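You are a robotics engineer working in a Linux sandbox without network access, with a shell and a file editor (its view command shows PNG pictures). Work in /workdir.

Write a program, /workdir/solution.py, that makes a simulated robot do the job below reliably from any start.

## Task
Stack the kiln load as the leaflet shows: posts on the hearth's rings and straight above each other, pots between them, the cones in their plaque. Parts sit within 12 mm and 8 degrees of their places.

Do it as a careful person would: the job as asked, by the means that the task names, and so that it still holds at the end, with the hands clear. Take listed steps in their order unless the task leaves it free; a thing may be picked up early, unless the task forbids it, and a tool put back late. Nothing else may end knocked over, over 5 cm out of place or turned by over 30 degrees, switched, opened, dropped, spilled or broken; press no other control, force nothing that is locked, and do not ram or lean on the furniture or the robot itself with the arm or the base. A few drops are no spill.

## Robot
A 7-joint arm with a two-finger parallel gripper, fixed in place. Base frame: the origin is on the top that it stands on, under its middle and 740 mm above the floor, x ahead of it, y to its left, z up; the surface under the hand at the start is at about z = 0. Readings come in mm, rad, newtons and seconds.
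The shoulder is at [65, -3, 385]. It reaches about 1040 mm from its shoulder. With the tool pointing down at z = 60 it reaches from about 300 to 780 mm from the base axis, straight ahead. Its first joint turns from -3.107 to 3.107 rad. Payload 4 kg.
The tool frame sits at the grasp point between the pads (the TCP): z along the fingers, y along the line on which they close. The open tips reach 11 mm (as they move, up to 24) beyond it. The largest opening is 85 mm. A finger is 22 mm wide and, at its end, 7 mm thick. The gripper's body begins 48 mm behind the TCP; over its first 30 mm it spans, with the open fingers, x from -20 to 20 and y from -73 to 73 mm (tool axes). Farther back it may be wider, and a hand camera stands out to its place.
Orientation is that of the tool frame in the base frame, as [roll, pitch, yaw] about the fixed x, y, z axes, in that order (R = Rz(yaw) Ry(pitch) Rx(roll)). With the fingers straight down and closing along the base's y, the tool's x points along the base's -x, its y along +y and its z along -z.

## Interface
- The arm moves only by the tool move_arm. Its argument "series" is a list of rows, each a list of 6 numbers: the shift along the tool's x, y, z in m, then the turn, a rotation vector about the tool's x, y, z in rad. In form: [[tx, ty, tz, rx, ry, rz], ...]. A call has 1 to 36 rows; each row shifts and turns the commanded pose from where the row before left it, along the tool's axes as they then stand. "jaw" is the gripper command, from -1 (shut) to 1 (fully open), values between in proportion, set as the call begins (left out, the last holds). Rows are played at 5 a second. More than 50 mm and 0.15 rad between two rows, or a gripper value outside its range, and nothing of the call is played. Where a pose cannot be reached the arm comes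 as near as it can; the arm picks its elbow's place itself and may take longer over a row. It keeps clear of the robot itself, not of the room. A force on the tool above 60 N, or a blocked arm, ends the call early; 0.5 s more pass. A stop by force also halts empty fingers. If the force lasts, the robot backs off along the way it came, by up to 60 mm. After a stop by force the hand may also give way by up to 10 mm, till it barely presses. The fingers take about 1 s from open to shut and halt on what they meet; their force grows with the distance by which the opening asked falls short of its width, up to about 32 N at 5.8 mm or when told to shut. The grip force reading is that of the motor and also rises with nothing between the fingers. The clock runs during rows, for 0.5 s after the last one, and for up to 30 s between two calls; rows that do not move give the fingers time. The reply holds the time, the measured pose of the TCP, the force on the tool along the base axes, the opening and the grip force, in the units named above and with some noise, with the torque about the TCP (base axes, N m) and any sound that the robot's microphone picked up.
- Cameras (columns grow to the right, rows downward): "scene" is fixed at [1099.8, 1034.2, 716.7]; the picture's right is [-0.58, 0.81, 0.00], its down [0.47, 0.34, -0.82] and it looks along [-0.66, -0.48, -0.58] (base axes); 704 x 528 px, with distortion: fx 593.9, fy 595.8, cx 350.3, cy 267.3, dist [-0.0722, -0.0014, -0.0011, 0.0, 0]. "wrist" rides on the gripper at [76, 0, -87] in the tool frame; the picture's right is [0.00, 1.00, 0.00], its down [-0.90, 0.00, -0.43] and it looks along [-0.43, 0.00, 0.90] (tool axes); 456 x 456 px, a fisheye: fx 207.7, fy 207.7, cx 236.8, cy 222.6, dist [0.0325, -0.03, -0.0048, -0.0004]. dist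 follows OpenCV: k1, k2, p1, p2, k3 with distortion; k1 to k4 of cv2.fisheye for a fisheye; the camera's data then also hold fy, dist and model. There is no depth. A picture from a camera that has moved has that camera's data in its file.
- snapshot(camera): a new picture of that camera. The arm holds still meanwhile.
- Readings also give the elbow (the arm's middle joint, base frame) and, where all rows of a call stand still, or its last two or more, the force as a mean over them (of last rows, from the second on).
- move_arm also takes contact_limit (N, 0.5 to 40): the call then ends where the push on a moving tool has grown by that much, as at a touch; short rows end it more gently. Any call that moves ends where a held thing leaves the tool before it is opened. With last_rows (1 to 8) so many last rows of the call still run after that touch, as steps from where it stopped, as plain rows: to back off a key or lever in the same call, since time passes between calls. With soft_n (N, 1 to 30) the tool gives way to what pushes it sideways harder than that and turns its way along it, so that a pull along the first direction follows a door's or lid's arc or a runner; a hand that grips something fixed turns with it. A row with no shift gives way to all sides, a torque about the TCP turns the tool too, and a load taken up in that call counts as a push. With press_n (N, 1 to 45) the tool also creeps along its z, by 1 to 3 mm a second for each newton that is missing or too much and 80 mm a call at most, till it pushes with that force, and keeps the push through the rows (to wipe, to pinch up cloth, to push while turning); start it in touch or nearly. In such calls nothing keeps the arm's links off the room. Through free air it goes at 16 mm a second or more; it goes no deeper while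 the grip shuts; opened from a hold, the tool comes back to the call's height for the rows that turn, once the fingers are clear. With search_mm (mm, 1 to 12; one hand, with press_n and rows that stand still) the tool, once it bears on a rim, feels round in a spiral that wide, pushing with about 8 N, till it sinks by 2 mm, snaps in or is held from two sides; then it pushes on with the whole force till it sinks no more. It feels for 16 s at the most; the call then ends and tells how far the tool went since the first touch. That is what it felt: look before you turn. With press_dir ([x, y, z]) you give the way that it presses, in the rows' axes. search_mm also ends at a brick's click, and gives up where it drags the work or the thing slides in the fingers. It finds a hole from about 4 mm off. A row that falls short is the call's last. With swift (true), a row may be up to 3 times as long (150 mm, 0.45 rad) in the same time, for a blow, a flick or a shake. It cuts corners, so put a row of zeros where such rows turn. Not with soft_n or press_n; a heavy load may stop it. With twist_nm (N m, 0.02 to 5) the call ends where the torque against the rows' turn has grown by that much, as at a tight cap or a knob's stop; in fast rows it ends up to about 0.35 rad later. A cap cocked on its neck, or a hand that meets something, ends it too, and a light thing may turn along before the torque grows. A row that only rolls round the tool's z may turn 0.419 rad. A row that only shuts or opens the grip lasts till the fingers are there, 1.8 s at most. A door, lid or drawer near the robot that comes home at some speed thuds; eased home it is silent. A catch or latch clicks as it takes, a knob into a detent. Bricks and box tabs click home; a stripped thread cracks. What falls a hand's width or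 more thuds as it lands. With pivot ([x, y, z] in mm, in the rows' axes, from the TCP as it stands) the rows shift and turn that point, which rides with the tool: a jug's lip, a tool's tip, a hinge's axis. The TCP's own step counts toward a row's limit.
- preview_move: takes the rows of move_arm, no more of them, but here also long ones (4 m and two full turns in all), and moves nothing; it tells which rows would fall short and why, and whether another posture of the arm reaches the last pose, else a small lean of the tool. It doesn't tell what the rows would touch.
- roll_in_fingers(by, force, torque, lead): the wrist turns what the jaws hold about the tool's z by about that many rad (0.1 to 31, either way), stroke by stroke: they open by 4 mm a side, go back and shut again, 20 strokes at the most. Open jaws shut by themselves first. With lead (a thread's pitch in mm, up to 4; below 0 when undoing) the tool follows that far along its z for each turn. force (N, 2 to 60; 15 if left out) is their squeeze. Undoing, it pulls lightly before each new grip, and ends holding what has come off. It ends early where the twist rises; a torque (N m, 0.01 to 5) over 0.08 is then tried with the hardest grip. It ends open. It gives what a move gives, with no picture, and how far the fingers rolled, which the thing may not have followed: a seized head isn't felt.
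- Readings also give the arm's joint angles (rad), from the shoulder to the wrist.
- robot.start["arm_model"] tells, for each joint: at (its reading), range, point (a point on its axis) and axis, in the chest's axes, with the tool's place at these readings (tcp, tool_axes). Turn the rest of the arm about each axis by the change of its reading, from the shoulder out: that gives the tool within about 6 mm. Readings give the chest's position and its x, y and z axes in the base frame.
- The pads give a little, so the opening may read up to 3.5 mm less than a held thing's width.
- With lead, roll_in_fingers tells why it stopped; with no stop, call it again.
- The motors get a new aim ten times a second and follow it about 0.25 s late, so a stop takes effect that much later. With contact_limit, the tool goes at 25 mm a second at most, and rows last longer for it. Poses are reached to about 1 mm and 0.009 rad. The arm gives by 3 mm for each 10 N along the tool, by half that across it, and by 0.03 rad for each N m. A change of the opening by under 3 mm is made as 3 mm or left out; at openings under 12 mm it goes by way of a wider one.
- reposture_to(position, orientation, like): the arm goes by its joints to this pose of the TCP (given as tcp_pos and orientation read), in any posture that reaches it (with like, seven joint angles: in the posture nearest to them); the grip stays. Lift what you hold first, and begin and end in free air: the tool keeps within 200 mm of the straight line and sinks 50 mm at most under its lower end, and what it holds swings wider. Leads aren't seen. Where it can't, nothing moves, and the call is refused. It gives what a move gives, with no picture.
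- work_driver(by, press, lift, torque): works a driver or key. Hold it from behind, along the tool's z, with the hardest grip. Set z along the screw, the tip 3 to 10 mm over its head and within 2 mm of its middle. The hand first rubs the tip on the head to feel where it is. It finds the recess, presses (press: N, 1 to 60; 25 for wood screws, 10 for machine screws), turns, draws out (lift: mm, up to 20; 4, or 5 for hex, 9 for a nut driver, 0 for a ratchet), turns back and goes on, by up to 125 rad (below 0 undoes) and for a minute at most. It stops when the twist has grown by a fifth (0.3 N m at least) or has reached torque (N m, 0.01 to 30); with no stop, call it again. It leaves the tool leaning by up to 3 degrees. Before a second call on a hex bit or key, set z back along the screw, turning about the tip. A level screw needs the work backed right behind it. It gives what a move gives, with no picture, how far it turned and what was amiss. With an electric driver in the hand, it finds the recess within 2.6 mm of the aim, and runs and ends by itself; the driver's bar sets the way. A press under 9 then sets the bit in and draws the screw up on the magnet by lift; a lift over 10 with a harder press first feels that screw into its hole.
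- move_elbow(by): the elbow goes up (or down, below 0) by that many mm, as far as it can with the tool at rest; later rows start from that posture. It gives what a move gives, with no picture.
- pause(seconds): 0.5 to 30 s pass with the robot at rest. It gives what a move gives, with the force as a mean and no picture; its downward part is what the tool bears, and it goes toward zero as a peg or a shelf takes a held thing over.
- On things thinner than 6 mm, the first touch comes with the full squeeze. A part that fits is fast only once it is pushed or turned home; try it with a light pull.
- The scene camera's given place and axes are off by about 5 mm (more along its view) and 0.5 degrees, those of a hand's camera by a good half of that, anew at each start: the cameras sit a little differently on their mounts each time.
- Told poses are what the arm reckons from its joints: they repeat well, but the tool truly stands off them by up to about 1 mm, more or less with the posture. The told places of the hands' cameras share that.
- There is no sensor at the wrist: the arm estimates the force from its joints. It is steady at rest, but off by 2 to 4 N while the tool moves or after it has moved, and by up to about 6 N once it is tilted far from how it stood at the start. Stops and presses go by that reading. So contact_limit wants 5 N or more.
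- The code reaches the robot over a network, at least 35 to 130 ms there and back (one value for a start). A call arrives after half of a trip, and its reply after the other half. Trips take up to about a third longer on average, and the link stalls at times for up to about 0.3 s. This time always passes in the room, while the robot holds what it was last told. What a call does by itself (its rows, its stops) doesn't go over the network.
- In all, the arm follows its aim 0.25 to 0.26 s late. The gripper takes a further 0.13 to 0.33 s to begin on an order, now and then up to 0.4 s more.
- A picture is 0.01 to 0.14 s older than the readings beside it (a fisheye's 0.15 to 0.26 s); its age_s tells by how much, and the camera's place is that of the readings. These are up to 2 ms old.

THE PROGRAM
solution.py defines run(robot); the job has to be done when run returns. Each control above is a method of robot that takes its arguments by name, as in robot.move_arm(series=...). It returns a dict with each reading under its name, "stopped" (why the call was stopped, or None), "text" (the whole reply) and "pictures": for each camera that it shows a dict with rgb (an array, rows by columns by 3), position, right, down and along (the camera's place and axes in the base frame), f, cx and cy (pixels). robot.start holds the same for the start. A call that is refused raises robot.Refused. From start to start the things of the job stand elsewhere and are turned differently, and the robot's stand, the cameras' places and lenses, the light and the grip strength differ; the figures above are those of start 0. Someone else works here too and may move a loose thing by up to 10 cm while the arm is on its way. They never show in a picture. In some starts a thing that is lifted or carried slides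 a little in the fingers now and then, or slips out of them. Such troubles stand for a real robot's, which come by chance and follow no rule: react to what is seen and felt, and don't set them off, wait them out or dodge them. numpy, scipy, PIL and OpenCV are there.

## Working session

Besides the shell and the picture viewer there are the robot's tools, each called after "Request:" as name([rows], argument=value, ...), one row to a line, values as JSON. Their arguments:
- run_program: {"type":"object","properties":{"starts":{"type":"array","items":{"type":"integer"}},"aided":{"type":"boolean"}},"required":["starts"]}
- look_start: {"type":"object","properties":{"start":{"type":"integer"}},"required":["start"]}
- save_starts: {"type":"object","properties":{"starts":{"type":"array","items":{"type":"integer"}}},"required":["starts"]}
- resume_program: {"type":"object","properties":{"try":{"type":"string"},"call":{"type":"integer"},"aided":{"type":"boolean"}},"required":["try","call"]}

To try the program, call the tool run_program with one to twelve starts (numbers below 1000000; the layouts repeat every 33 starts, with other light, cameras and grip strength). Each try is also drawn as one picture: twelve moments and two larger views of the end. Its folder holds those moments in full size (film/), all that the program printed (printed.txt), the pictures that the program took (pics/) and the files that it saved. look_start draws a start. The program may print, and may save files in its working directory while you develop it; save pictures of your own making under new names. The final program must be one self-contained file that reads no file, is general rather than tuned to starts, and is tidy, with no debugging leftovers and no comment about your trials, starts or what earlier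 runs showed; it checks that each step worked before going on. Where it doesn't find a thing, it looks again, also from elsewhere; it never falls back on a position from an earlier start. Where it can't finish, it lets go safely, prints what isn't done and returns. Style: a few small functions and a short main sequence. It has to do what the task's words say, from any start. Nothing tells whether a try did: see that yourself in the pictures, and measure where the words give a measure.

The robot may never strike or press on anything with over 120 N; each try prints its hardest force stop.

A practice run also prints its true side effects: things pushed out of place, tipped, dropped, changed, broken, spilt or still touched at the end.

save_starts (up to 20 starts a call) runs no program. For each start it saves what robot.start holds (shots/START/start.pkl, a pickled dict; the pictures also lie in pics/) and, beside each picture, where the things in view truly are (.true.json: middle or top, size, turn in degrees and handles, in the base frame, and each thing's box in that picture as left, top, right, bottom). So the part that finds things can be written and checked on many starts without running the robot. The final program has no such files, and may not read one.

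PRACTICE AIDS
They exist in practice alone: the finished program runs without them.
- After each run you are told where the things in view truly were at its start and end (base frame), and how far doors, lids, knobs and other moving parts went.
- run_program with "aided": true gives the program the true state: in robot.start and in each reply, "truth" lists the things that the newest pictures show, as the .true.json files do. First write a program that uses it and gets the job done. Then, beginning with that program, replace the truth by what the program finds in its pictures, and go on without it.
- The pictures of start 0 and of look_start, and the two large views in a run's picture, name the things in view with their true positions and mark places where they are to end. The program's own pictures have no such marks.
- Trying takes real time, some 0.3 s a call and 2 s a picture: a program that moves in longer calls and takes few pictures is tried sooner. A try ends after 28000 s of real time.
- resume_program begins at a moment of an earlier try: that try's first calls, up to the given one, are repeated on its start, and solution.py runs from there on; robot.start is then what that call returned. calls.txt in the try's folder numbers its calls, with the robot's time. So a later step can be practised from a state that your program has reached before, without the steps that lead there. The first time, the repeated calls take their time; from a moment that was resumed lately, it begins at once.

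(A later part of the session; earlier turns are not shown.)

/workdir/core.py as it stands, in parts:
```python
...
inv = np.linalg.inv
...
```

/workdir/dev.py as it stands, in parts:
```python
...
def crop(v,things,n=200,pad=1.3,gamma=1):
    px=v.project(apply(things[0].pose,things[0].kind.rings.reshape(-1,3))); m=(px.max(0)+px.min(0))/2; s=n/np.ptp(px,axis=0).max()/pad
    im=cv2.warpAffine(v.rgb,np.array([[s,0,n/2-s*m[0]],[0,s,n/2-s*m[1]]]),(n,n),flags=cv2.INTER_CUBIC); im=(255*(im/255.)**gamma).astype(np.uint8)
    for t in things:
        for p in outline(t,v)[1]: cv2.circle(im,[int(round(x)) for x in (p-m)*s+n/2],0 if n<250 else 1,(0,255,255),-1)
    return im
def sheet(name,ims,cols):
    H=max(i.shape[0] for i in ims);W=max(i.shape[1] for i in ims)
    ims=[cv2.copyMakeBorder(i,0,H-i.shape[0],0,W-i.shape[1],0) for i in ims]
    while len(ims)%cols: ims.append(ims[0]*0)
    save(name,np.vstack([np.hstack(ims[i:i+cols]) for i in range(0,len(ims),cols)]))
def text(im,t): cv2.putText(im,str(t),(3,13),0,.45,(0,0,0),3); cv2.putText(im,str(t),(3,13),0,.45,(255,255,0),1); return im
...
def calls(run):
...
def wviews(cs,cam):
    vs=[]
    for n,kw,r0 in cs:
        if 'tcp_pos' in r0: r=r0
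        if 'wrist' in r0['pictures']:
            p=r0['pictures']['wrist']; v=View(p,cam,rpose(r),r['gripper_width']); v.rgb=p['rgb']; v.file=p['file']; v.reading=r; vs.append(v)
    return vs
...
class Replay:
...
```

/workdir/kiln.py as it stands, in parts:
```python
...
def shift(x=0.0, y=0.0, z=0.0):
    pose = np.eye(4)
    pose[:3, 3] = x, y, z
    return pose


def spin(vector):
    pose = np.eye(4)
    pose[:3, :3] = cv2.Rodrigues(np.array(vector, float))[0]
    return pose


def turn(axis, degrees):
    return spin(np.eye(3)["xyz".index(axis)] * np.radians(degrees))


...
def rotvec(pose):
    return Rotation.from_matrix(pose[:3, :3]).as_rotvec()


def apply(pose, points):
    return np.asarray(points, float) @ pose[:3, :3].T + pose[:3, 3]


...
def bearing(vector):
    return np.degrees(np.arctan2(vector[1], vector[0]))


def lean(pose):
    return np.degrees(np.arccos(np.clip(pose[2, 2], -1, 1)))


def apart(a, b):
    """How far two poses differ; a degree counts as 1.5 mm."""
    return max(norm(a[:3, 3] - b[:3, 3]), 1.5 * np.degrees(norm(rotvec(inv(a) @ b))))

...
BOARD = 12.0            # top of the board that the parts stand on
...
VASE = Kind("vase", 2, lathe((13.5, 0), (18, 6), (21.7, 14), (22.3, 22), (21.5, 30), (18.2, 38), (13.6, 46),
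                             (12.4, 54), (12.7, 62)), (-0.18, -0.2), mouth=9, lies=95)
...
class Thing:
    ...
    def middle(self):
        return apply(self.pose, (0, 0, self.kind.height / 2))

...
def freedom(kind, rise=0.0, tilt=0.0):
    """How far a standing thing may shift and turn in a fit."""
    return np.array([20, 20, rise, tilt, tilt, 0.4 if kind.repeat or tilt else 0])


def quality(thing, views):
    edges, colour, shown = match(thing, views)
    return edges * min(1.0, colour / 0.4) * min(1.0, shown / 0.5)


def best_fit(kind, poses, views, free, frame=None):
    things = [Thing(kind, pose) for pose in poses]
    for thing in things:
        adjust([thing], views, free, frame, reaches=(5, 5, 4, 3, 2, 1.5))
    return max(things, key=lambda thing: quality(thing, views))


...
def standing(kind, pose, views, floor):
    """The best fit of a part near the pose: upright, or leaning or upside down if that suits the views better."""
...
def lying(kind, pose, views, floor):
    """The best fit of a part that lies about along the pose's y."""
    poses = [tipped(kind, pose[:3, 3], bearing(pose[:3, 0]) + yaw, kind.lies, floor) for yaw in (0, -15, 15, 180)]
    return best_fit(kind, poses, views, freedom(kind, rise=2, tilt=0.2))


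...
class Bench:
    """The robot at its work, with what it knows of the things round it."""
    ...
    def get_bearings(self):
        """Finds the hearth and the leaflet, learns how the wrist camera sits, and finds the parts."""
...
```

```bash
cd /workdir && export OMP_NUM_THREADS=1 PYTHONPATH=$PYTHONPATH:/workdir && cat dev.py | head -60; cat > tmp/calls.py <<'EOF'
import sys,pickle,numpy as np
from kiln import *
def load(d):
    f=open(f'runs/{d}/calls.pkl','rb'); out=[]
    while True:
        try: out.append(pickle.load(f))
        except EOFError: return out
def P(r): return shift(*r['tcp_pos'])@spin(Rotation.from_euler('xyz',r['orientation']).as_rotvec())
def show(cs,a,b):
    for i in range(a,min(b,len(cs))):
        n,kw,r=cs[i]
        if 'tcp_pos' not in r: print(i,n,kw.get('camera'),[(t['centre'],t['tilt']) for t in r.get('truth',[]) if 'vase' in t['name']]); continue
        p=P(r); print(i,n[:4],len(kw.get('series',[])),'jaw' in kw and round((kw['jaw']+1)*42.5),p[:3,3].round().tolist(),'T%.0f az%.0f'%(180-lean(p),bearing(p[:3,2])),'w',r['gripper_width'],np.round(r['joint angles'],2).tolist(),(r['stopped'] or '')[:40])
if __name__=='__main__':
    cs=load(sys.argv[1]); show(cs,int(sys.argv[2]),int(sys.argv[3]))
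EOF
python - <<'EOF'
import sys; sys.path.insert(0,'tmp')
from calls import *
for d in ('046_start18','046_start3','046_start5','046_start24'):
    cs=load(d); print(d)
    for i,(n,kw,r) in enumerate(cs):
        if i>310 and n=='move_arm' and kw.get('jaw')==-1 and r['gripper_width']>1:
            p=P(r); snap=[c for c in cs[i-4:i] if c[0]=='snapshot']
            vs=[(t['centre'],t['tilt']) for t in (snap[-1][2].get('truth',[]) if snap else []) if 'vase' in t['name'] and norm(np.array(t['centre'])-p[:3,3])<70]
            print('  ',i,p[:3,3].round().tolist(),'T%.0f'%(180-lean(p)),'w',r['gripper_width'],vs,[apply(inv(p),v[0]).round(1).tolist() for v in vs])
EOF
```

```text
from kiln import *
import lib,json,pickle,time
from lib import save
np.set_printoptions(precision=2,suppress=True,linewidth=200)
ALL=[0]+list(range(2,33))+[34]
def tool_of(pic):
    t=shift(*pic['position']); t[:3,:3]=np.transpose([pic['right'],pic['down'],pic['along']])
    m=shift(76,0,-87); m[:3,:3]=np.transpose([[0,1,0],unit(np.array([-.9,0,-.43])),unit(np.array([-.43,0,.9]))])
    return t@inv(m)
def mkview(pic,cam=None,opening=85):
    v=View(pic,cam or Camera(),tool_of(pic),opening); v.rgb=pic['rgb']; return v
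def pv(run,n,cam=None,opening=85): return mkview(lib.loadpic(f'runs/{run}/pics/{n:03d}_wrist.png'),cam,opening)
def draw(v,things,s=2,mask=True,gamma=1):
    im=cv2.resize(v.rgb,None,fx=s,fy=s,interpolation=cv2.INTER_CUBIC); im=(255*(im/255.)**gamma).astype(np.uint8)
    if mask:
        cs,_=cv2.findContours(cv2.resize((v.clear>.5).astype(np.uint8),None,fx=s,fy=s),cv2.RETR_LIST,cv2.CHAIN_APPROX_NONE); cv2.drawContours(im,cs,-1,(255,0,255))
    for t in things:
        for p in outline(t,v)[1]: cv2.circle(im,[int(round(x)) for x in (p+.5)*s-.5],1 if s>1.5 else 0,(0,255,255),-1)
    return im
def crop(v,things,n=200,pad=1.3,gamma=1):
    px=v.project(apply(things[0].pose,things[0].kind.rings.reshape(-1,3))); m=(px.max(0)+px.min(0))/2; s=n/np.ptp(px,axis=0).max()/pad
    im=cv2.warpAffine(v.rgb,np.array([[s,0,n/2-s*m[0]],[0,s,n/2-s*m[1]]]),(n,n),flags=cv2.INTER_CUBIC); im=(255*(im/255.)**gamma).astype(np.uint8)
    for t in things:
        for p in outline(t,v)[1]: cv2.circle(im,[int(round(x)) for x in (p-m)*s+n/2],0 if n<250 else 1,(0,255,255),-1)
    return im
def sheet(name,ims,cols):
    H=max(i.shape[0] for i in ims);W=max(i.shape[1] for i in ims)
    ims=[cv2.copyMakeBorder(i,0,H-i.shape[0],0,W-i.shape[1],0) for i in ims]
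    while len(ims)%cols: ims.append(ims[0]*0)
    save(name,np.vstack([np.hstack(ims[i:i+cols]) for i in range(0,len(ims),cols)]))
def text(im,t): cv2.putText(im,str(t),(3,13),0,.45,(0,0,0),3); cv2.putText(im,str(t),(3,13),0,.45,(255,255,0),1); return im
import glob,os
def calls(run):
    f=open(f'/workdir/runs/{run}/calls.pkl','rb'); out=[]; files=sorted(glob.glob(f'/workdir/runs/{run}/pics/*.png'),key=lambda p:int(os.path.basename(p).split('_')[0]))
    while 1:
        try: out.append(pickle.load(f))
        except EOFError: break
    for name,kw,r in out:
        for c,p in r['pictures'].items():
            k=next(x for x in files if x.endswith(c+'.png')); files.remove(k); p['rgb']=cv2.imread(k)[:,:,::-1].copy(); p['file']=os.path.basename(k)
    return out
def rpose(r):
    p=shift(*r['tcp_pos']); p[:3,:3]=Rotation.from_euler('xyz',r['orientation']).as_matrix(); return p
def wviews(cs,cam):
    vs=[]
    for n,kw,r0 in cs:
        if 'tcp_pos' in r0: r=r0
        if 'wrist' in r0['pictures']:
            p=r0['pictures']['wrist']; v=View(p,cam,rpose(r),r['gripper_width']); v.rgb=p['rgb']; v.file=p['file']; v.reading=r; vs.append(v)
    return vs
NAMES={'tall kiln post':TALL,'short kiln post':SHORT,'sake cup':CUP,'sauce dish':DISH,'round kiln shelf':SHELF,'bud vase':VASE}
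def true_things(s): return [(NAMES[t['name']],np.array(t['centre']),t['tilt']) for t in lib.truth(s)]
def setup(run,n=5):
    cs=calls(run); cam=Camera(); vs=wviews(cs,cam); v=mkview(cs[0][2]['pictures']['scene']); res=[]
    H=find_hearth(v); H.pose=max((H.pose@turn('z',k) for k in (0,120,240)),key=lambda p:p[:2,1]@(p[:2,3]-[60,0]))
    adjust([H],vs[:n],freedom(HEARTH),camera_freedom=np.array([3,3,3,.006,.006,.006]),reaches=(12,10,8,6,4,3,2,2))
    g=apply(H.pose,[(x,y,0) for x in range(-420,421,20) for y in range(-100,200,20)])
    cam.cast=np.median(np.vstack([sample(v.tints,v.project(g))[v.shows(v.project(g))] for v in vs[:n]]),0)-BOARD_TINT
    return cs,vs,H,v
def wire(im,v,t,s,col=(0,255,255)):
046_start18
   323 [669.0, 571.0, 82.0] T30 w 26.1 [([673.0, 578.0, 43.0], 0)] [[-12.3, 0.1, 37.6]]
   357 [824.0, 557.0, 78.0] T60 w 26.1 [([838.0, 565.0, 43.0], 0)] [[-22.3, 0.2, 31.7]]
046_start3
   330 [715.0, 549.0, 81.0] T45 w 25.6 [([725.0, 561.0, 43.0], 0)] [[-15.9, -1.5, 37.4]]
   372 [443.0, 315.0, 51.0] T38 w 26.0 [([462.0, 344.0, 34.0], 83)] [[21.5, -0.3, 31.9]]
   391 [547.0, 334.0, 84.0] T0 w 25.2 [([547.0, 336.0, 43.0], 0)] [[-0.7, -1.7, 41.1]]
   429 [418.0, 250.0, 43.0] T28 w 26.0 [([449.0, 244.0, 22.0], 83)] [[-19.1, -1.2, 32.2]]
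   451 [514.0, 332.0, 84.0] T15 w 25.6 [([510.0, 333.0, 43.0], 0)] [[-6.0, -1.0, 40.6]]
   478 [514.0, 334.0, 84.0] T0 w 26.0 [([513.0, 335.0, 43.0], 0)] [[0.2, -1.6, 41.3]]
   542 [542.0, 360.0, 53.0] T22 w 42.4 [([552.0, 374.0, 33.0], 105)] [[-11.6, -0.1, 23.9]]
   564 [516.0, 434.0, 47.0] T56 w 43.6 [([511.0, 444.0, 33.0], 105)] [[-9.9, -1.5, 14.8]]
   601 [483.0, 514.0, 51.0] T41 w 26.0 [([462.0, 542.0, 34.0], 83)] [[-15.2, 1.0, 35.6]]
   621 [354.0, 567.0, 84.0] T0 w 25.2 [([354.0, 568.0, 43.0], 0)] [[-0.4, -0.9, 40.8]]
   670 [697.0, 449.0, 82.0] T30 w 39.6 [([699.0, 455.0, 43.0], 180)] [[-14.9, -3.0, 36.5]]
   697 [700.0, 448.0, 82.0] T30 w 39.6 [([703.0, 454.0, 43.0], 180)] [[-14.1, -2.7, 37.4]]
   724 [705.0, 446.0, 82.0] T30 w 39.2 [([706.0, 453.0, 43.0], 180)] [[-14.0, -4.2, 36.8]]
   751 [710.0, 443.0, 82.0] T30 w 39.6 [([710.0, 451.0, 43.0], 180)] [[-14.1, -4.0, 37.4]]
   778 [713.0, 445.0, 82.0] T30 w 39.2 [([715.0, 451.0, 43.0], 180)] [[-14.3, -2.8, 37.0]]
   811 [711.0, 434.0, 74.0] T53 w 40.4 [([717.0, 449.0, 43.0], 180)] [[14.7, -1.0, 31.3]]
   837 [572.0, 360.0, 57.0] T10 w 25.2 [([547.0, 344.0, 33.0], 85)] [[-24.8, -2.1, 28.9]]
   856 [468.0, 538.0, 84.0] T0 w 25.2 [([467.0, 537.0, 43.0], 0)] [[1.2, -0.5, 41.4]]
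   874 [186.0, 565.0, 40.0] T0 w 34.0 [] []
046_start5
   334 [675.0, 589.0, 82.0] T30 w 25.6 [([681.0, 595.0, 43.0], 0)] [[-12.5, 0.5, 38.1]]
   369 [712.0, 337.0, 60.0] T15 w 25.6 [([690.0, 356.0, 34.0], 83)] [[-24.7, 0.1, 30.1]]
   389 [290.0, 333.0, 83.0] T15 w 26.0 [([294.0, 328.0, 43.0], 0)] [[-4.2, 0.4, 40.6]]
   424 [684.0, 472.0, 55.0] T10 w 42.4 [([701.0, 477.0, 33.0], 105)] [[-12.7, -1.7, 25.1]]
   458 [679.0, 478.0, 60.0] T13 w 39.2 [([699.0, 483.0, 33.0], 105)] [[-14.6, -0.5, 30.9]]
   587 [242.0, 360.0, 51.0] T50 w 42.8 [([245.0, 355.0, 33.0], 105)] [[-10.8, -0.7, 15.6]]
   607 [101.0, 402.0, 122.0] T30 w 26.0 [([93.0, 402.0, 83.0], 0)] [[13.0, 0.2, 37.7]]
046_start24
   317 [729.0, 578.0, 81.0] T45 w 25.6 [([735.0, 591.0, 43.0], 0)] [[-16.8, -0.9, 36.8]]
   351 [816.0, 576.0, 78.0] T60 w 25.9 [([830.0, 585.0, 43.0], 0)] [[-22.0, -0.8, 31.9]]
   416 [614.0, 494.0, 58.0] T30 w 25.2 [([625.0, 467.0, 34.0], 83)] [[-23.9, -2.5, 29.1]]
   434 [290.0, 329.0, 84.0] T15 w 25.6 [([294.0, 326.0, 43.0], 0)] [[-6.1, -0.8, 40.7]]
   470 [226.0, 321.0, 54.0] T29 w 25.6 [([258.0, 322.0, 34.0], 83)] [[-19.9, 0.1, 32.5]]
   494 [251.0, 450.0, 84.0] T0 w 25.6 [([249.0, 452.0, 43.0], 0)] [[1.1, -1.9, 41.4]]
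   529 [310.0, 494.0, 51.0] T23 w 43.6 [([311.0, 497.0, 34.0], 83)] [[8.7, -1.1, 14.3]]
   547 [250.0, 408.0, 84.0] T0 w 25.2 [([251.0, 409.0, 43.0], 0)] [[-0.4, -0.7, 41.1]]
```

```bash
cd /workdir && export OMP_NUM_THREADS=1 PYTHONPATH=$PYTHONPATH:/workdir && python - <<'EOF'
import sys; sys.path.insert(0,'tmp')
from calls import *
for d in ('046_start18','046_start24'):
    cs=load(d); print(d)
    for i,(n,kw,r) in enumerate(cs):
        if i>360 and n=='move_arm' and kw.get('jaw')==-1 and r['gripper_width']<=1 and cs[i-1][1].get('contact_limit'):
            p=P(r); snap=[c for c in cs[i-4:i] if c[0]=='snapshot']
            vs=[(t['centre'],t['tilt']) for t in (snap[-1][2].get('truth',[]) if snap else []) if 'vase' in t['name'] and norm(np.array(t['centre'])-p[:3,3])<90]
            print('  ',i,p[:3,3].round().tolist(),'T%.0f'%(180-lean(p)),'w',r['gripper_width'],vs,[apply(inv(p),v[0]).round(1).tolist() for v in vs])
cs=load('046_start24')
print('fell short:')
for d in ('046_start24','046_start5','046_start20','046_start7','046_start2101'):
    cs=load(d); pose=None; print(d)
    for i,(n,kw,r) in enumerate(cs):
        if 'fall' in r.get('text','') or 'short' in r.get('text',''):
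            p=P(r); print('  ',i,n,p[:3,3].round().tolist(),'T%.0f'%(180-lean(p)),np.round(r['joint angles'],2).tolist(),[l[:150] for l in r['text'].split('\n') if 'short' in l or 'fall' in l])
EOF
```

```text
046_start18
   392 [795.0, 462.0, 81.0] T45 w 0.0 [([817.0, 473.0, 33.0], 105)] [[-17.1, 7.1, 50.2]]
   419 [794.0, 460.0, 81.0] T45 w 0.0 [([815.0, 473.0, 33.0], 98)] [[-17.1, 6.0, 50.6]]
   446 [793.0, 461.0, 80.0] T45 w 0.0 [([815.0, 473.0, 33.0], 98)] [[-16.6, 6.9, 50.4]]
   473 [798.0, 458.0, 80.0] T45 w 0.0 [([815.0, 473.0, 33.0], 98)] [[-18.1, 7.6, 48.9]]
   500 [788.0, 470.0, 80.0] T45 w 0.0 [([815.0, 473.0, 33.0], 98)] [[-14.2, -3.7, 52.8]]
   528 [788.0, 470.0, 81.0] T45 w 0.0 [([815.0, 473.0, 33.0], 98)] [[-14.3, -3.2, 53.1]]
046_start24
   387 [796.0, 449.0, 80.0] T45 w 0.0 [([818.0, 456.0, 33.0], 105)] [[-19.0, 10.9, 48.1]]
fell short:
046_start24
   566 move_arm [818.0, 463.0, 68.0] T31 [0.58, 1.64, -0.15, 0.02, 0.28, 0.97, -0.83] ['out of reach, approached as far as the arm can: row 15 (row 15: joint 4 at its end (1 is at the shoulder); short by 6.0 mm and 0.0 rad)']
   611 move_arm [816.0, 463.0, 70.0] T31 [0.6, 1.62, -0.11, 0.04, 0.3, 0.97, -0.87] ['out of reach, approached as far as the arm can: row 12 (row 12: joint 4 at its end (1 is at the shoulder); short by 6.0 mm and 0.0 rad)']
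   656 move_arm [816.0, 461.0, 71.0] T30 [0.58, 1.63, -0.18, 0.02, 0.3, 0.98, -0.82] ['out of reach, approached as far as the arm can: row 15 (row 15: joint 4 at its end (1 is at the shoulder); short by 6.0 mm and 0.0 rad)']
046_start5
   456 move_arm [678.0, 479.0, 60.0] T13 [0.73, 1.59, 0.42, 0.02, -0.25, 1.39, 2.81] ['out of reach, approached as far as the arm can: row 15 (row 15: joint 4 at its end (1 is at the shoulder); short by 5.0 mm and 0.0 rad)']
   462 move_arm [666.0, 476.0, 226.0] T13 [0.74, 1.35, 0.5, 0.04, -0.33, 1.6, 2.84] ['out of reach, approached as far as the arm can: row 3 (row 3: joint 4 at its end (1 is at the shoulder); short by 24.0 mm and 0.0 rad)']
   489 move_arm [712.0, 477.0, 82.0] T18 [0.55, 1.57, 0.0, 0.03, -0.21, 1.31, 2.85] ['out of reach, approached as far as the arm can: row 9 (row 9: joint 4 at its end (1 is at the shoulder); short by 5.0 mm and 0.0 rad)']
   516 move_arm [713.0, 481.0, 60.0] T20 [0.55, 1.6, 0.06, 0.03, -0.31, 1.27, 2.86] ['out of reach, approached as far as the arm can: row 15 (row 15: joint 4 at its end (1 is at the shoulder); short by 6.0 mm and 0.0 rad)']
   546 move_arm [709.0, 473.0, 84.0] T17 [0.56, 1.56, 0.71, 0.02, -0.92, 1.36, -0.24] ['out of reach, approached as far as the arm can: row 11 (row 11: joint 4 at its end (1 is at the shoulder); short by 6.0 mm and 0.0 rad)']
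   657 move_arm [710.0, 478.0, 137.0] T15 [0.67, 1.48, 0.01, 0.05, 0.1, 1.38, -0.34] ['out of reach, approached as far as the arm can: row 1 (row 1: joint 4 at its end (1 is at the shoulder); short by 14.0 mm and 0.035 rad)']
   660 move_arm [698.0, 473.0, 240.0] T15 [0.68, 1.34, 0.13, 0.04, -0.02, 1.52, -0.33] ['out of reach, approached as far as the arm can: row 1 (row 1: joint 4 at its end (1 is at the shoulder); short by 11.0 mm and 0.0 rad)']
   689 move_arm [712.0, 480.0, 69.0] T17 [0.57, 1.58, 0.19, 0.02, -0.38, 1.3, 2.85] ['out of reach, approached as far as the arm can: row 11 (row 11: joint 4 at its end (1 is at the shoulder); short by 5.0 mm and 0.0 rad)']
   736 move_arm [712.0, 476.0, 86.0] T17 [0.56, 1.55, -0.02, 0.06, -0.18, 1.31, 2.86] ['out of reach, approached as far as the arm can: row 10 (row 10: joint 4 at its end (1 is at the shoulder); short by 5.0 mm and 0.0 rad)']
   765 move_arm [709.0, 478.0, 87.0] T16 [0.58, 1.56, 0.02, 0.04, -0.17, 1.32, 2.85] ['out of reach, approached as far as the arm can: row 9 (row 9: joint 4 at its end (1 is at the shoulder); short by 6.0 mm and 0.0 rad)']
   794 move_arm [701.0, 484.0, 88.0] T13 [0.66, 1.55, 0.18, 0.02, -0.14, 1.35, 2.8] ['out of reach, approached as far as the arm can: row 10 (row 10: joint 4 at its end (1 is at the shoulder); short by 5.0 mm and 0.0 rad)']
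   842 move_arm [710.0, 482.0, 65.0] T16 [0.58, 1.59, 0.25, 0.02, -0.4, 1.3, 2.84] ['out of reach, approached as far as the arm can: row 15 (row 15: joint 4 at its end (1 is at the shoulder); short by 6.0 mm and 0.0 rad)']
   891 move_arm [709.0, 478.0, 83.0] T16 [0.57, 1.57, 0.07, 0.02, -0.24, 1.32, 2.84] ['out of reach, approached as far as the arm can: row 9 (row 9: joint 4 at its end (1 is at the shoulder); short by 5.0 mm and 0.0 rad)']
046_start20
   400 move_arm [701.0, 457.0, 65.0] T10 [0.61, 1.57, 0.3, 0.03, -0.33, 1.37, -2.94] ['out of reach, approached as far as the arm can: row 13 (row 13: joint 4 at its end (1 is at the shoulder); short by 5.0 mm and 0.0 rad)']
   430 move_arm [699.0, 455.0, 88.0] T9 [0.61, 1.54, 0.08, 0.05, -0.1, 1.39, -2.94] ['out of reach, approached as far as the arm can: row 10 (row 10: joint 4 at its end (1 is at the shoulder); short by 6.0 mm and 0.0 rad)']
   433 move_arm [692.0, 451.0, 197.0] T9 [0.62, 1.39, 0.13, 0.04, -0.13, 1.55, -2.94] ['out of reach, approached as far as the arm can: row 1 (row 1: joint 4 at its end (1 is at the shoulder); short by 11.0 mm and 0.0 rad)']
   550 move_arm [700.0, 458.0, 66.0] T10 [0.62, 1.57, 0.3, 0.02, -0.32, 1.38, -2.94] ['out of reach, approached as far as the arm can: row 11 (row 11: joint 4 at its end (1 is at the shoulder); short by 5.0 mm and 0.0 rad)']
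   599 move_arm [697.0, 456.0, 53.0] T9 [0.64, 1.59, 0.54, 0.02, -0.51, 1.38, 0.18] ['out of reach, approached as far as the arm can: row 20 (row 20: joint 4 at its end (1 is at the shoulder); short by 5.0 mm and 0.0 rad)']
046_start7
   499 move_arm [706.0, 464.0, 81.0] T11 [0.61, 1.56, 0.26, 0.02, -0.3, 1.37, -2.63] ['out of reach, approached as far as the arm can: row 12 (row 12: joint 4 at its end (1 is at the shoulder); short by 6.0 mm and 0.0 rad)']
046_start2101
```

```bash
cd /workdir && export OMP_NUM_THREADS=1 PYTHONPATH=$PYTHONPATH:/workdir && python - <<'EOF'
import sys; sys.path.insert(0,'tmp')
from calls import *
cs=load('046_start2101'); print(cs[0][2]['arm_model']['range'][3]); show(cs,137,147)
cs=load('046_start18'); show(cs,362,396)
EOF
sed -n 60,100p dev.py; ls tmp/*.py | tr '\n' ' '
```

```text
[0.03491, 2.53073]
137 move 11 False [777.0, 302.0, 58.0] T55 az75 w 42.0 [0.08, 1.44, -0.02, 0.86, -1.24, 0.93, 0.5] 
138 move 1 0 [779.0, 303.0, 66.0] T57 az75 w 22.9 [0.06, 1.44, -0.04, 0.85, -1.26, 0.95, 0.53] 
139 move 7 False [778.0, 309.0, 123.0] T57 az75 w 9.6 [0.08, 1.32, -0.04, 0.92, -1.23, 0.96, 0.48] 
140 move 5 False [778.0, 309.0, 123.0] T57 az75 w 9.6 [0.07, 1.32, -0.04, 0.92, -1.23, 0.96, 0.48] 
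141 move 6 False [780.0, 307.0, 262.0] T54 az75 w 8.1 [0.12, 1.09, 0.05, 0.93, -1.14, 1.06, 0.21] 
142 move 5 False [780.0, 307.0, 261.0] T55 az75 w 8.1 [0.11, 1.09, 0.04, 0.94, -1.14, 1.05, 0.23] 
143 repo 0 False [778.0, 306.0, 276.0] T56 az75 w 8.1 [0.1, 1.08, 0.04, 0.93, -1.14, 1.08, 0.22] 
144 repo 0 False [778.0, 302.0, 273.0] T55 az75 w 8.1 [0.09, 1.07, 0.01, 0.94, -1.11, 1.05, 0.21] 
145 move 36 False [778.0, 304.0, 220.0] T55 az75 w 8.1 [0.08, 1.15, -0.01, 0.96, -1.14, 1.0, 0.3] 
146 move 36 False [778.0, 306.0, 165.0] T55 az75 w 8.1 [0.07, 1.24, -0.04, 0.95, -1.16, 0.96, 0.37] 
362 move 22 False [697.0, 438.0, 235.0] T72 az30 w 41.2 [0.44, 1.02, -0.32, 1.72, -0.22, -0.88, 0.37] 
363 move 1 0 [697.0, 438.0, 235.0] T72 az30 w 0.0 [0.44, 1.02, -0.32, 1.72, -0.22, -0.88, 0.37] 
364 snapshot scene [([817.0, 473.0, 33.0], 105), ([649.0, 430.0, 33.0], 105)]
365 move 8 False [665.0, 419.0, 293.0] T72 az30 w 0.0 [0.43, 0.86, -0.35, 1.87, -0.26, -0.87, 0.38] 
366 repo 0 False [577.0, 407.0, 263.0] T51 az33 w 0.0 [0.62, 0.64, -0.14, 1.93, -0.49, -0.36, 0.72] 
367 repo 0 False [442.0, 410.0, 282.0] T36 az53 w 0.0 [0.74, 0.42, -0.04, 2.0, -0.71, 0.12, 1.08] 
368 repo 0 False [294.0, 450.0, 268.0] T21 az86 w 0.0 [0.98, 0.43, 0.0, 1.88, -0.38, 0.54, 0.84] 
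369 repo 0 False [220.0, 401.0, 272.0] T0 az112 w 0.0 [1.17, 0.44, -0.03, 1.76, 0.01, 0.94, 0.55] 
370 move 3 85 [220.0, 401.0, 271.0] T0 az112 w 85.1 [1.17, 0.44, -0.03, 1.76, 0.01, 0.94, 0.55] 
371 snapshot wrist [([817.0, 473.0, 33.0], 105), ([649.0, 430.0, 33.0], 105)]
372 repo 0 False [306.0, 476.0, 272.0] T0 az16 w 85.1 [1.09, 0.65, -0.0, 1.38, 0.0, 1.11, -0.14] 
373 repo 0 False [391.0, 551.0, 272.0] T0 az-120 w 85.1 [1.03, 0.92, 0.01, 0.84, -0.01, 1.39, -0.85] 
374 move 3 85 [390.0, 551.0, 272.0] T0 az-109 w 85.1 [1.03, 0.92, 0.01, 0.84, -0.01, 1.39, -0.85] 
375 snapshot wrist [([817.0, 473.0, 33.0], 105), ([649.0, 430.0, 33.0], 105)]
376 repo 0 False [421.0, 466.0, 272.0] T0 az61 w 85.1 [0.9, 0.77, -0.01, 1.15, 0.01, 1.22, -0.04] 
377 repo 0 False [451.0, 381.0, 272.0] T0 az79 w 85.1 [0.75, 0.67, -0.04, 1.34, 0.02, 1.13, 0.78] 
378 move 3 85 [451.0, 381.0, 272.0] T0 az62 w 85.1 [0.75, 0.67, -0.04, 1.34, 0.02, 1.13, 0.78] 
379 snapshot wrist [([817.0, 473.0, 33.0], 105), ([649.0, 430.0, 33.0], 105)]
380 repo 0 False [556.0, 396.0, 271.0] T7 az52 w 85.1 [0.65, 0.79, -0.01, 1.12, -0.02, 1.11, 0.53] 
381 repo 0 False [660.0, 411.0, 272.0] T15 az45 w 85.1 [0.58, 0.94, 0.01, 0.83, -0.07, 1.11, 0.23] 
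382 move 3 85 [660.0, 411.0, 272.0] T15 az45 w 85.1 [0.58, 0.94, 0.01, 0.82, -0.07, 1.12, 0.23] 
383 snapshot wrist [([817.0, 473.0, 33.0], 105), ([649.0, 430.0, 33.0], 105)]
384 repo 0 False [718.0, 427.0, 212.0] T34 az64 w 85.1 [0.43, 1.02, -0.02, 1.0, -0.55, 0.71, 0.82] 
385 repo 0 False [774.0, 443.0, 154.0] T45 az45 w 85.1 [0.46, 1.13, -0.04, 1.09, -0.87, 0.25, 1.1] 
386 move 3 41 [774.0, 443.0, 154.0] T45 az45 w 40.9 [0.46, 1.13, -0.04, 1.09, -0.87, 0.25, 1.1] 
387 snapshot wrist [([817.0, 473.0, 33.0], 105), ([649.0, 430.0, 33.0], 105)]
388 move 3 False [774.0, 443.0, 154.0] T45 az45 w 40.9 [0.46, 1.13, -0.04, 1.09, -0.87, 0.25, 1.1] 
389 move 5 41 [775.0, 442.0, 109.0] T45 az45 w 40.9 [0.41, 1.22, -0.15, 1.08, -0.86, 0.16, 1.19] 
390 snapshot wrist [([817.0, 473.0, 33.0], 105), ([649.0, 430.0, 33.0], 105)]
391 move 12 False [795.0, 462.0, 81.0] T45 az45 w 40.9 [0.48, 1.32, -0.02, 0.91, -0.91, 0.25, 1.13] 
392 move 1 0 [795.0, 462.0, 81.0] T45 az45 w 0.0 [0.48, 1.32, -0.02, 0.91, -0.91, 0.25, 1.13] 
393 move 1 41 [795.0, 462.0, 80.0] T45 az45 w 40.9 [0.48, 1.32, -0.02, 0.91, -0.91, 0.25, 1.13] 
394 move 8 False [775.0, 441.0, 154.0] T45 az45 w 40.9 [0.45, 1.13, -0.04, 1.1, -0.89, 0.25, 1.13] 
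395 repo 0 False [497.0, 421.0, 213.0] T27 az84 w 40.9 [0.57, 0.72, -0.03, 1.59, -0.61, 0.61, 1.22] 
def wire(im,v,t,s,col=(0,255,255)):
    R=t.kind.rings; L=[np.r_[r,r[:1]] for r in R]+[R[:,i] for i in range(0,R.shape[1],max(1,R.shape[1]//4))]
    for l in L:
        P=np.vstack([np.linspace(a,b,12) for a,b in zip(l,l[1:])]); cv2.polylines(im,[((v.project(apply(t.pose,P))+.5)*s).astype(np.int32)],0,col)
    return im
class Replay:
    class Refused(Exception): pass
    def __init__(s,run): s.cs=calls(run); s.start=s.cs[0][2]; s.count=0
    def __getattr__(s,name):
        def call(**kw):
            s.count+=1
            while s.cs[s.count][0]!=name: s.count+=1
            return s.cs[s.count][2]
        return call
tmp/bundle.py tmp/c1.py tmp/calib.py tmp/calib_all.py tmp/calib_all2.py tmp/calls.py tmp/col.py tmp/conefind.py tmp/conegrips.py tmp/cones.py tmp/contacts.py tmp/d5.py tmp/d6.py tmp/d7.py tmp/e.py tmp/e1.py tmp/e15.py tmp/e16.py tmp/e2.py tmp/e3.py tmp/ed.py tmp/exp.py tmp/exp_cone.py tmp/final.py tmp/final_v12.py tmp/final_v13.py tmp/final_v14.py tmp/final_v15.py tmp/front.py tmp/held.py tmp/hop.py tmp/inverted.py tmp/keep.py tmp/kiln_snapshot.py tmp/kiln_v6.py tmp/kiln_v7.py tmp/kiln_v8.py tmp/kin.py tmp/layouts.py tmp/lc2.py tmp/leaf.py tmp/looks.py tmp/lying.py tmp/lying2.py tmp/lyingcone.py tmp/margins.py tmp/midrun.py tmp/mkexp.py tmp/mock.py tmp/mock2.py tmp/mont.py tmp/moved.py tmp/moves.py tmp/natmoves.py tmp/opening.py tmp/probe.py tmp/q.py tmp/q2.py tmp/ranks.py tmp/rec_drops.py tmp/rec_drops2.py tmp/rec_edge.py tmp/rec_edge2.py tmp/rec_plain.py tmp/rec_resume.py tmp/rec_shallow.py tmp/rec_vase.py tmp/refits.py tmp/replay_cmp.py tmp/reseat.py tmp/restock.py tmp/rp.py tmp/s2067.py tmp/same.py tmp/shapes.py tmp/shapes2.py tmp/sheet.py tmp/shelfw.py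 tmp/shelves.py tmp/slips.py tmp/slips2.py tmp/slips3.py tmp/sp.py tmp/st36.py tmp/startup.py tmp/stats.py tmp/stock.py tmp/t1.py tmp/t2.py tmp/t3.py tmp/t4.py tmp/t5.py tmp/t6.py tmp/t7.py tmp/t8.py tmp/tilts.py tmp/trace.py tmp/v026.py tmp/v2054.py tmp/wi.py 
```

```bash
cd /workdir && export OMP_NUM_THREADS=1 PYTHONPATH=$PYTHONPATH:/workdir && cat tmp/restock.py | head -40; python - <<'EOF'
import sys; sys.path.insert(0,'tmp')
from calls import *
cs=load('046_start2101')
pose=P(cs[135][2])
for i in range(136,143):
    n,kw,r=cs[i]
    if n!='move_arm': continue
    for row in kw['series']: pose=pose@shift(*np.array(row[:3])*1000)@spin(row[3:])
    print(i,(P(r)-pose)[:3,3].round(1),np.degrees(rotvec(inv(pose)@P(r))).round(1),r['ft_force'],r['moment'],[l for l in r['text'].split('\n') if not ':' in l[:22] or l.startswith('heard')])
cs=load('046_start24'); show(cs,556,568)
cs=load('046_start5'); show(cs,445,458)
EOF
```

```text
# take stock offline from the survey that follows the k-th TROUBLE of a run; compare with truth
import sys,re
from dev import *
import kiln
np.set_printoptions(precision=0)
for arg in sys.argv[1:]:
    run,k=arg.split(':'); r=Replay(run); b=Bench(r); kiln.say=lambda *a:0
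    vs=wviews(r.cs,b.camera); b.survey=lambda l: vs[1:5]; b.account_for_all=lambda v:0; b.get_bearings()
    log=open(f'runs/{run}/log.txt').read(); call=int(re.findall(r'^TROUBLE.* (\d+)$',log,re.M)[int(k)])
    snaps=[i for i,c in enumerate(r.cs) if 'wrist' in c[2]['pictures']]; j=next(j for j,i in enumerate(snaps) if i>call); V=vs[j:j+4]
    truth={(t['name'],tuple(t['centre'])):t for i in range(call,snaps[j+3]+1) for t in r.cs[i][2].get('truth',[])}
    pre=log[:[m.start() for m in re.finditer(r'^TROUBLE',log,re.M)][int(k)]]; n=len(re.findall(r'^   from',pre,re.M))-1-int(k)
    b.things=[Thing(p.kind,p.pose) for p in b.load[:n]]
    out=[]; kiln.say=lambda *a: out.append(a); t0=time.time(); b.take_stock(V)
    print(arg,len(b.things),f'{time.time()-t0:.0f}s','odd:',[(t.kind.name,t.middle.round(),round(lean(t.pose)),round(float(quality(t,V)),2)) for t in b.things if not t.upright],'truth:',[(k[0],k[1],t['tilt']) for k,t in truth.items() if t['tilt']>12 and 'leaf' not in k[0]][-2:])
    print('    phantoms',[(a[1],a[2],a[3].round(),float(a[5])) for a in out if a[0]=='      guess' and not any(t.kind.name==a[1] and norm(t.middle-a[3])<15 for t in b.things)], 'weakest',sorted((float(a[4]),a[1]) for a in out if a[0]=='   found')[:4])
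137 [-0.2 -0.1  0.2] [0.  0.1 0.1] [2.4, -2.5, -0.3] [0.3, 0.05, 0.46] ["joints allow a turn about the tool's z of: [3.491, -2.618]"]
138 [1.9 0.7 8.3] [ 2.1  0.  -0.4] [-3.2, -1.5, 4.4] [1.31, -0.41, 0.12] ["joints allow a turn about the tool's z of: [3.491, -2.618]"]
139 [0.5 6.6 5.1] [ 1.9 -0.1 -0.6] [0.8, 5.6, -0.4] [1.21, -0.74, -0.02] ["joints allow a turn about the tool's z of: [3.491, -3.491]"]
140 [0.5 6.4 5.2] [ 1.9 -0.1 -0.6] [0.5, 5.2, -0.2] [1.23, -0.73, -0.01] ["joints allow a turn about the tool's z of: [3.491, -3.491]"]
141 [ 0.2  0.1 -0.2] [-0.5  0.1  0.1] [-0.8, -2.4, -4.2] [0.13, -0.14, 0.11] ["joints allow a turn about the tool's z of: [3.316, -2.967]"]
142 [ 0.1  0.1 -0.4] [-0.   0.2 -0.1] [0.0, -1.8, -5.6] [0.23, -0.1, 0.16] ["joints allow a turn about the tool's z of: [3.316, -2.967]"]
556 snapshot wrist [([495.0, 373.0, 195.0], 0), ([814.0, 476.0, 34.0], 83)]
557 repo 0 False [650.0, 417.0, 224.0] T19 az8 w 37.1 [0.7, 0.95, 0.02, 1.0, 0.2, 0.92, -1.73] 
558 repo 0 False [804.0, 462.0, 128.0] T37 az12 w 37.1 [0.64, 1.33, 0.0, 0.59, 0.4, 0.66, -1.14] 
559 move 5 41 [810.0, 496.0, 155.0] T37 az12 w 41.0 [0.67, 1.44, -0.02, 0.26, 0.37, 0.89, -1.07] 
560 snapshot wrist [([495.0, 373.0, 195.0], 0), ([814.0, 476.0, 34.0], 83)]
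561 move 6 41 [799.0, 429.0, 136.0] T37 az13 w 41.0 [0.61, 1.24, 0.03, 0.79, 0.41, 0.55, -1.15] 
562 snapshot wrist [([495.0, 373.0, 195.0], 0), ([814.0, 476.0, 34.0], 83)]
563 move 3 False [805.0, 461.0, 133.0] T36 az14 w 41.0 [0.62, 1.33, -0.03, 0.58, 0.39, 0.68, -1.06] 
564 move 5 41 [805.0, 461.0, 87.0] T36 az14 w 41.0 [0.63, 1.4, -0.0, 0.57, 0.39, 0.62, -1.08] 
565 snapshot wrist [([495.0, 373.0, 195.0], 0), ([814.0, 476.0, 34.0], 83)]
566 move 20 False [818.0, 463.0, 68.0] T31 az22 w 41.0 [0.58, 1.64, -0.15, 0.02, 0.28, 0.97, -0.83] 
567 move 5 False [818.0, 463.0, 68.0] T31 az22 w 41.0 [0.58, 1.63, -0.15, 0.02, 0.28, 0.97, -0.83] 
445 move 3 85 [660.0, 413.0, 272.0] T15 az45 w 85.2 [0.58, 0.94, 0.0, 0.82, -0.06, 1.12, 0.23] 
446 snapshot wrist [([699.0, 483.0, 33.0], 105), ([245.0, 355.0, 33.0], 105)]
447 repo 0 False [666.0, 445.0, 202.0] T15 az24 w 85.2 [0.65, 1.08, -0.02, 0.77, 0.09, 1.04, 1.47] 
448 repo 0 False [671.0, 477.0, 132.0] T18 az10 w 85.2 [0.72, 1.22, -0.03, 0.68, 0.23, 0.98, 2.73] 
449 move 5 60 [686.0, 445.0, 153.0] T18 az10 w 60.4 [0.66, 1.16, -0.04, 0.75, 0.23, 0.96, 2.77] 
450 snapshot wrist [([699.0, 483.0, 33.0], 105), ([245.0, 355.0, 33.0], 105)]
451 move 6 60 [658.0, 509.0, 147.0] T18 az10 w 60.4 [0.76, 1.25, -0.03, 0.56, 0.24, 1.08, 2.7] 
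452 snapshot wrist [([699.0, 483.0, 33.0], 105), ([245.0, 355.0, 33.0], 105)]
453 move 3 False [674.0, 480.0, 135.0] T15 az4 w 60.4 [0.71, 1.31, -0.05, 0.47, 0.22, 1.17, 2.75] 
454 move 5 60 [674.0, 480.0, 90.0] T15 az4 w 60.4 [0.71, 1.36, -0.05, 0.47, 0.23, 1.11, 2.74] 
455 snapshot wrist [([699.0, 483.0, 33.0], 105), ([245.0, 355.0, 33.0], 105)]
456 move 17 False [678.0, 479.0, 60.0] T13 az-7 w 60.4 [0.73, 1.59, 0.42, 0.02, -0.25, 1.39, 2.81] 
457 move 5 False [679.0, 479.0, 60.0] T13 az-7 w 60.4 [0.73, 1.59, 0.42, 0.02, -0.25, 1.39, 2.81] 
```

```bash
cd /workdir && export OMP_NUM_THREADS=1 PYTHONPATH=$PYTHONPATH:/workdir && cat > tmp/vase18.py <<'EOF'
import sys
from dev import *
import kiln
kiln.say=lambda *a:0
def prep(run):
    r=Replay(run); b=Bench(r); vs=wviews(r.cs,b.camera); b.survey=lambda l: vs[1:5]; b.account_for_all=lambda v:0; b.get_bearings()
    snaps=[i for i,c in enumerate(r.cs) if 'wrist' in c[2]['pictures']]
    return b,dict(zip(snaps,vs)),r.cs
if __name__=='__main__':
    ims=[]
    for run,survey,close,at in (('046_start18',(371,375,379,383),(387,390),(817,473,33)),('046_start3',None,None,(699,455,43))):
        b,V,cs=prep(run)
        if survey is None:
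            ks=[k for k in V if k<670][-6:]; survey,close=ks[:4],ks[4:]
        for name,ks in (('survey',survey),('hover',close[:1]),('near',close[1:]),('survey+hover',tuple(survey)+tuple(close[:1]))):
            views=[V[k] for k in ks]; p=shift(at[0],at[1],BOARD)
            up=standing(VASE,p,views,b.board)
            inv_=best_fit(VASE,[up.pose@VASE.flip],views,freedom(VASE))
            ly=max((lying(VASE,p@turn('z',y),views,b.board) for y in range(0,180,30)),key=lambda t:quality(t,views))
            print(run,name,[(t.middle.round().tolist(),round(lean(t.pose)),round(float(quality(t,views)),2)) for t in (up,inv_,ly)])
            if name!='survey+hover': ims+=[text(crop(views[-1],[t],n=150,pad=1.8),name) for t in (up,inv_ if run.endswith('3') else ly)]
    sheet('a',ims,6)
EOF
python tmp/vase18.py; ls -la tmp/a.png; python - <<'EOF'
import sys,glob; sys.path.insert(0,'tmp')
from calls import *
for d in sorted(glob.glob('runs/046_*')):
    cs=load(d[5:]); out=[]
    for i,(n,kw,r) in enumerate(cs[:340]):
        if n=='move_arm' and kw.get('jaw')==-1 and cs[i-1][1].get('contact_limit') and 7<cs[i+1][2]['gripper_width']<14:
            pose=P(cs[i-1][2])
            for row in cs[i+1][1]['series']: pose=pose@shift(*np.array(row[:3])*1000)@spin(row[3:])
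            out.append((round(180-lean(pose)),round(apart(pose,P(cs[i+1][2])),1),cs[i+1][2]['gripper_width']))
    print(d[9:],out)
EOF
```

```text
046_start18 survey [([807.0, 472.0, 43.0], 0, 0.69), ([803.0, 471.0, 43.0], 180, 0.54), ([815.0, 474.0, 33.0], 98, 0.68)]
046_start18 hover [([814.0, 473.0, 43.0], 0, 0.28), ([812.0, 473.0, 43.0], 180, 0.17), ([814.0, 472.0, 36.0], 88, 0.89)]
046_start18 near [([812.0, 472.0, 43.0], 0, 0.24), ([810.0, 472.0, 43.0], 180, 0.14), ([815.0, 473.0, 34.0], 96, 0.8)]
046_start18 survey+hover [([812.0, 473.0, 43.0], 0, 0.55), ([810.0, 471.0, 43.0], 180, 0.32), ([815.0, 473.0, 36.0], 90, 0.74)]
046_start3 survey [([704.0, 454.0, 43.0], 0, 0.59), ([701.0, 454.0, 43.0], 180, 0.74), ([698.0, 454.0, 36.0], 103, 0.51)]
046_start3 hover [([696.0, 456.0, 43.0], 0, 0.54), ([699.0, 455.0, 43.0], 180, 0.62), ([693.0, 455.0, 33.0], 95, 0.81)]
046_start3 near [([698.0, 458.0, 43.0], 0, 0.44), ([698.0, 457.0, 43.0], 180, 0.5), ([694.0, 454.0, 34.0], 96, 0.75)]
046_start3 survey+hover [([703.0, 455.0, 43.0], 0, 0.56), ([701.0, 454.0, 43.0], 180, 0.71), ([700.0, 449.0, 31.0], 98, 0.5)]
-rw-r--r-- 1 agent agent 330562 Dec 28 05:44 tmp/a.png
start0 [(62, np.float64(2.6), 8.1), (62, np.float64(2.0), 8.1)]
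start13 [(62, np.float64(2.3), 8.4), (62, np.float64(2.2), 8.0)]
start14 [(62, np.float64(2.5), 8.1), (62, np.float64(1.1), 8.1), (87, np.float64(0.5), 8.1)]
start18 [(62, np.float64(1.7), 7.9), (62, np.float64(2.2), 7.9), (87, np.float64(0.9), 7.9)]
start20 [(62, np.float64(2.3), 8.1), (62, np.float64(2.4), 8.1)]
start2101 [(55, np.float64(8.3), 9.6), (62, np.float64(4.0), 8.4), (62, np.float64(2.6), 8.1)]
start2106 [(62, np.float64(2.2), 8.1), (62, np.float64(1.6), 8.1)]
start24 [(62, np.float64(1.0), 7.9), (62, np.float64(2.3), 7.9)]
start29 [(62, np.float64(1.7), 8.1), (62, np.float64(0.9), 8.1)]
start3 [(62, np.float64(1.0), 8.0), (55, np.float64(4.6), 10.0)]
start5 [(62, np.float64(1.6), 8.0), (62, np.float64(2.6), 8.0)]
start7 [(62, np.float64(2.4), 8.1), (87, np.float64(1.0), 8.1), (62, np.float64(2.3), 8.1)]
```

View /workdir/tmp/a.png

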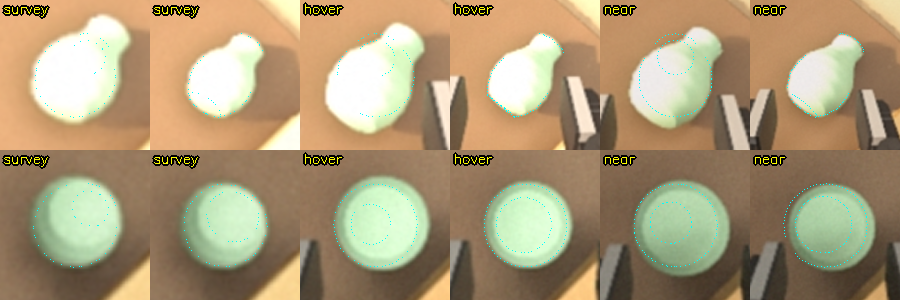

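```bash
cd /workdir && export OMP_NUM_THREADS=1 PYTHONPATH=$PYTHONPATH:/workdir && grep -n -A22 '^def build' src/f_job.py && grep -n -A14 '^def take_aim' src/f_job.py && grep -n -A9 'def account_for_all' src/f_job.py && grep -n 'account_for_all' src/*.py
```

```text
350:def build(bench):
351-    """Does move after move; after trouble it takes stock, and gives up if that keeps happening."""
352-    troubles = 0
353-    for _ in range(2 * len(bench.load)):
354-        move = None
355-        try:
356-            move = choose_move(bench, skip=5 * max(troubles - 1, 0))
357-            say('   from', move.thing.kind.name, move.thing.pose[:3, 3], 'to', move.goal[:3, 3], 'tilt', round(180 - lean(move.grasp)), round(180 - lean(move.release)), 'width', move.hold.width)  # DEV
358-            if pick_up(bench, move):
359-                set_down(bench, move)
360-                troubles = 0
361-            if not bench.undone():
362-                bench.take_stock(bench.survey(LOOKOUTS[0][1::-1]))
363-        except Trouble as trouble:
364-            troubles += 1
365-            print(f"Looking again: {trouble}.")
366-            say('TROUBLE', trouble, bench.robot.count)  # DEV
367-            if move:
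368-                let_go(bench, move)
369-            bench.account_for_all()
370-        if troubles > 4 or not bench.undone():
371-            return
372-
240:def take_aim(bench, move, poses):
241-    """Looks at the part from the poses and shifts the grasp to suit. False if the hand has no room there."""
242-    thing, expected, views = move.thing, move.thing.pose, []
243-    for pose in poses:
244-        bench.arm.go(pose, step=20, opening=move.hold.opening)
245-        views.append(bench.look())
246-    if not refit(thing, views):
247-        raise Trouble(f"the {thing.kind.name} is not where it was")
248-    bench.check(views[-1])
249-    move.grasp = thing.pose @ inv(expected) @ move.grasp
250-    ways = np.array([move.grasp, *way_out(move.grasp)])
251-    return gaps(ways, hand_balls(move.hold.opening), bench.scenery(thing)).min() > 0
252-
253-
254-def square_up(arm, move):
168:    def account_for_all(self, views=None):
169-        """Takes stock, and again from elsewhere if a part is missing."""
170-        views = views or self.survey(LOOKOUTS[0])
171-        self.take_stock(views)
172-        if len(self.things) < len(self.load):
173-            with suppress(Trouble):
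174-                self.arm.get_ready()
175-            self.take_stock(views + self.survey(LOOKOUTS[1]))
176-
177-    def check(self, view):
src/f_job.py:128:        self.account_for_all(views)
src/f_job.py:168:    def account_for_all(self, views=None):
src/f_job.py:369:            bench.account_for_all()
```

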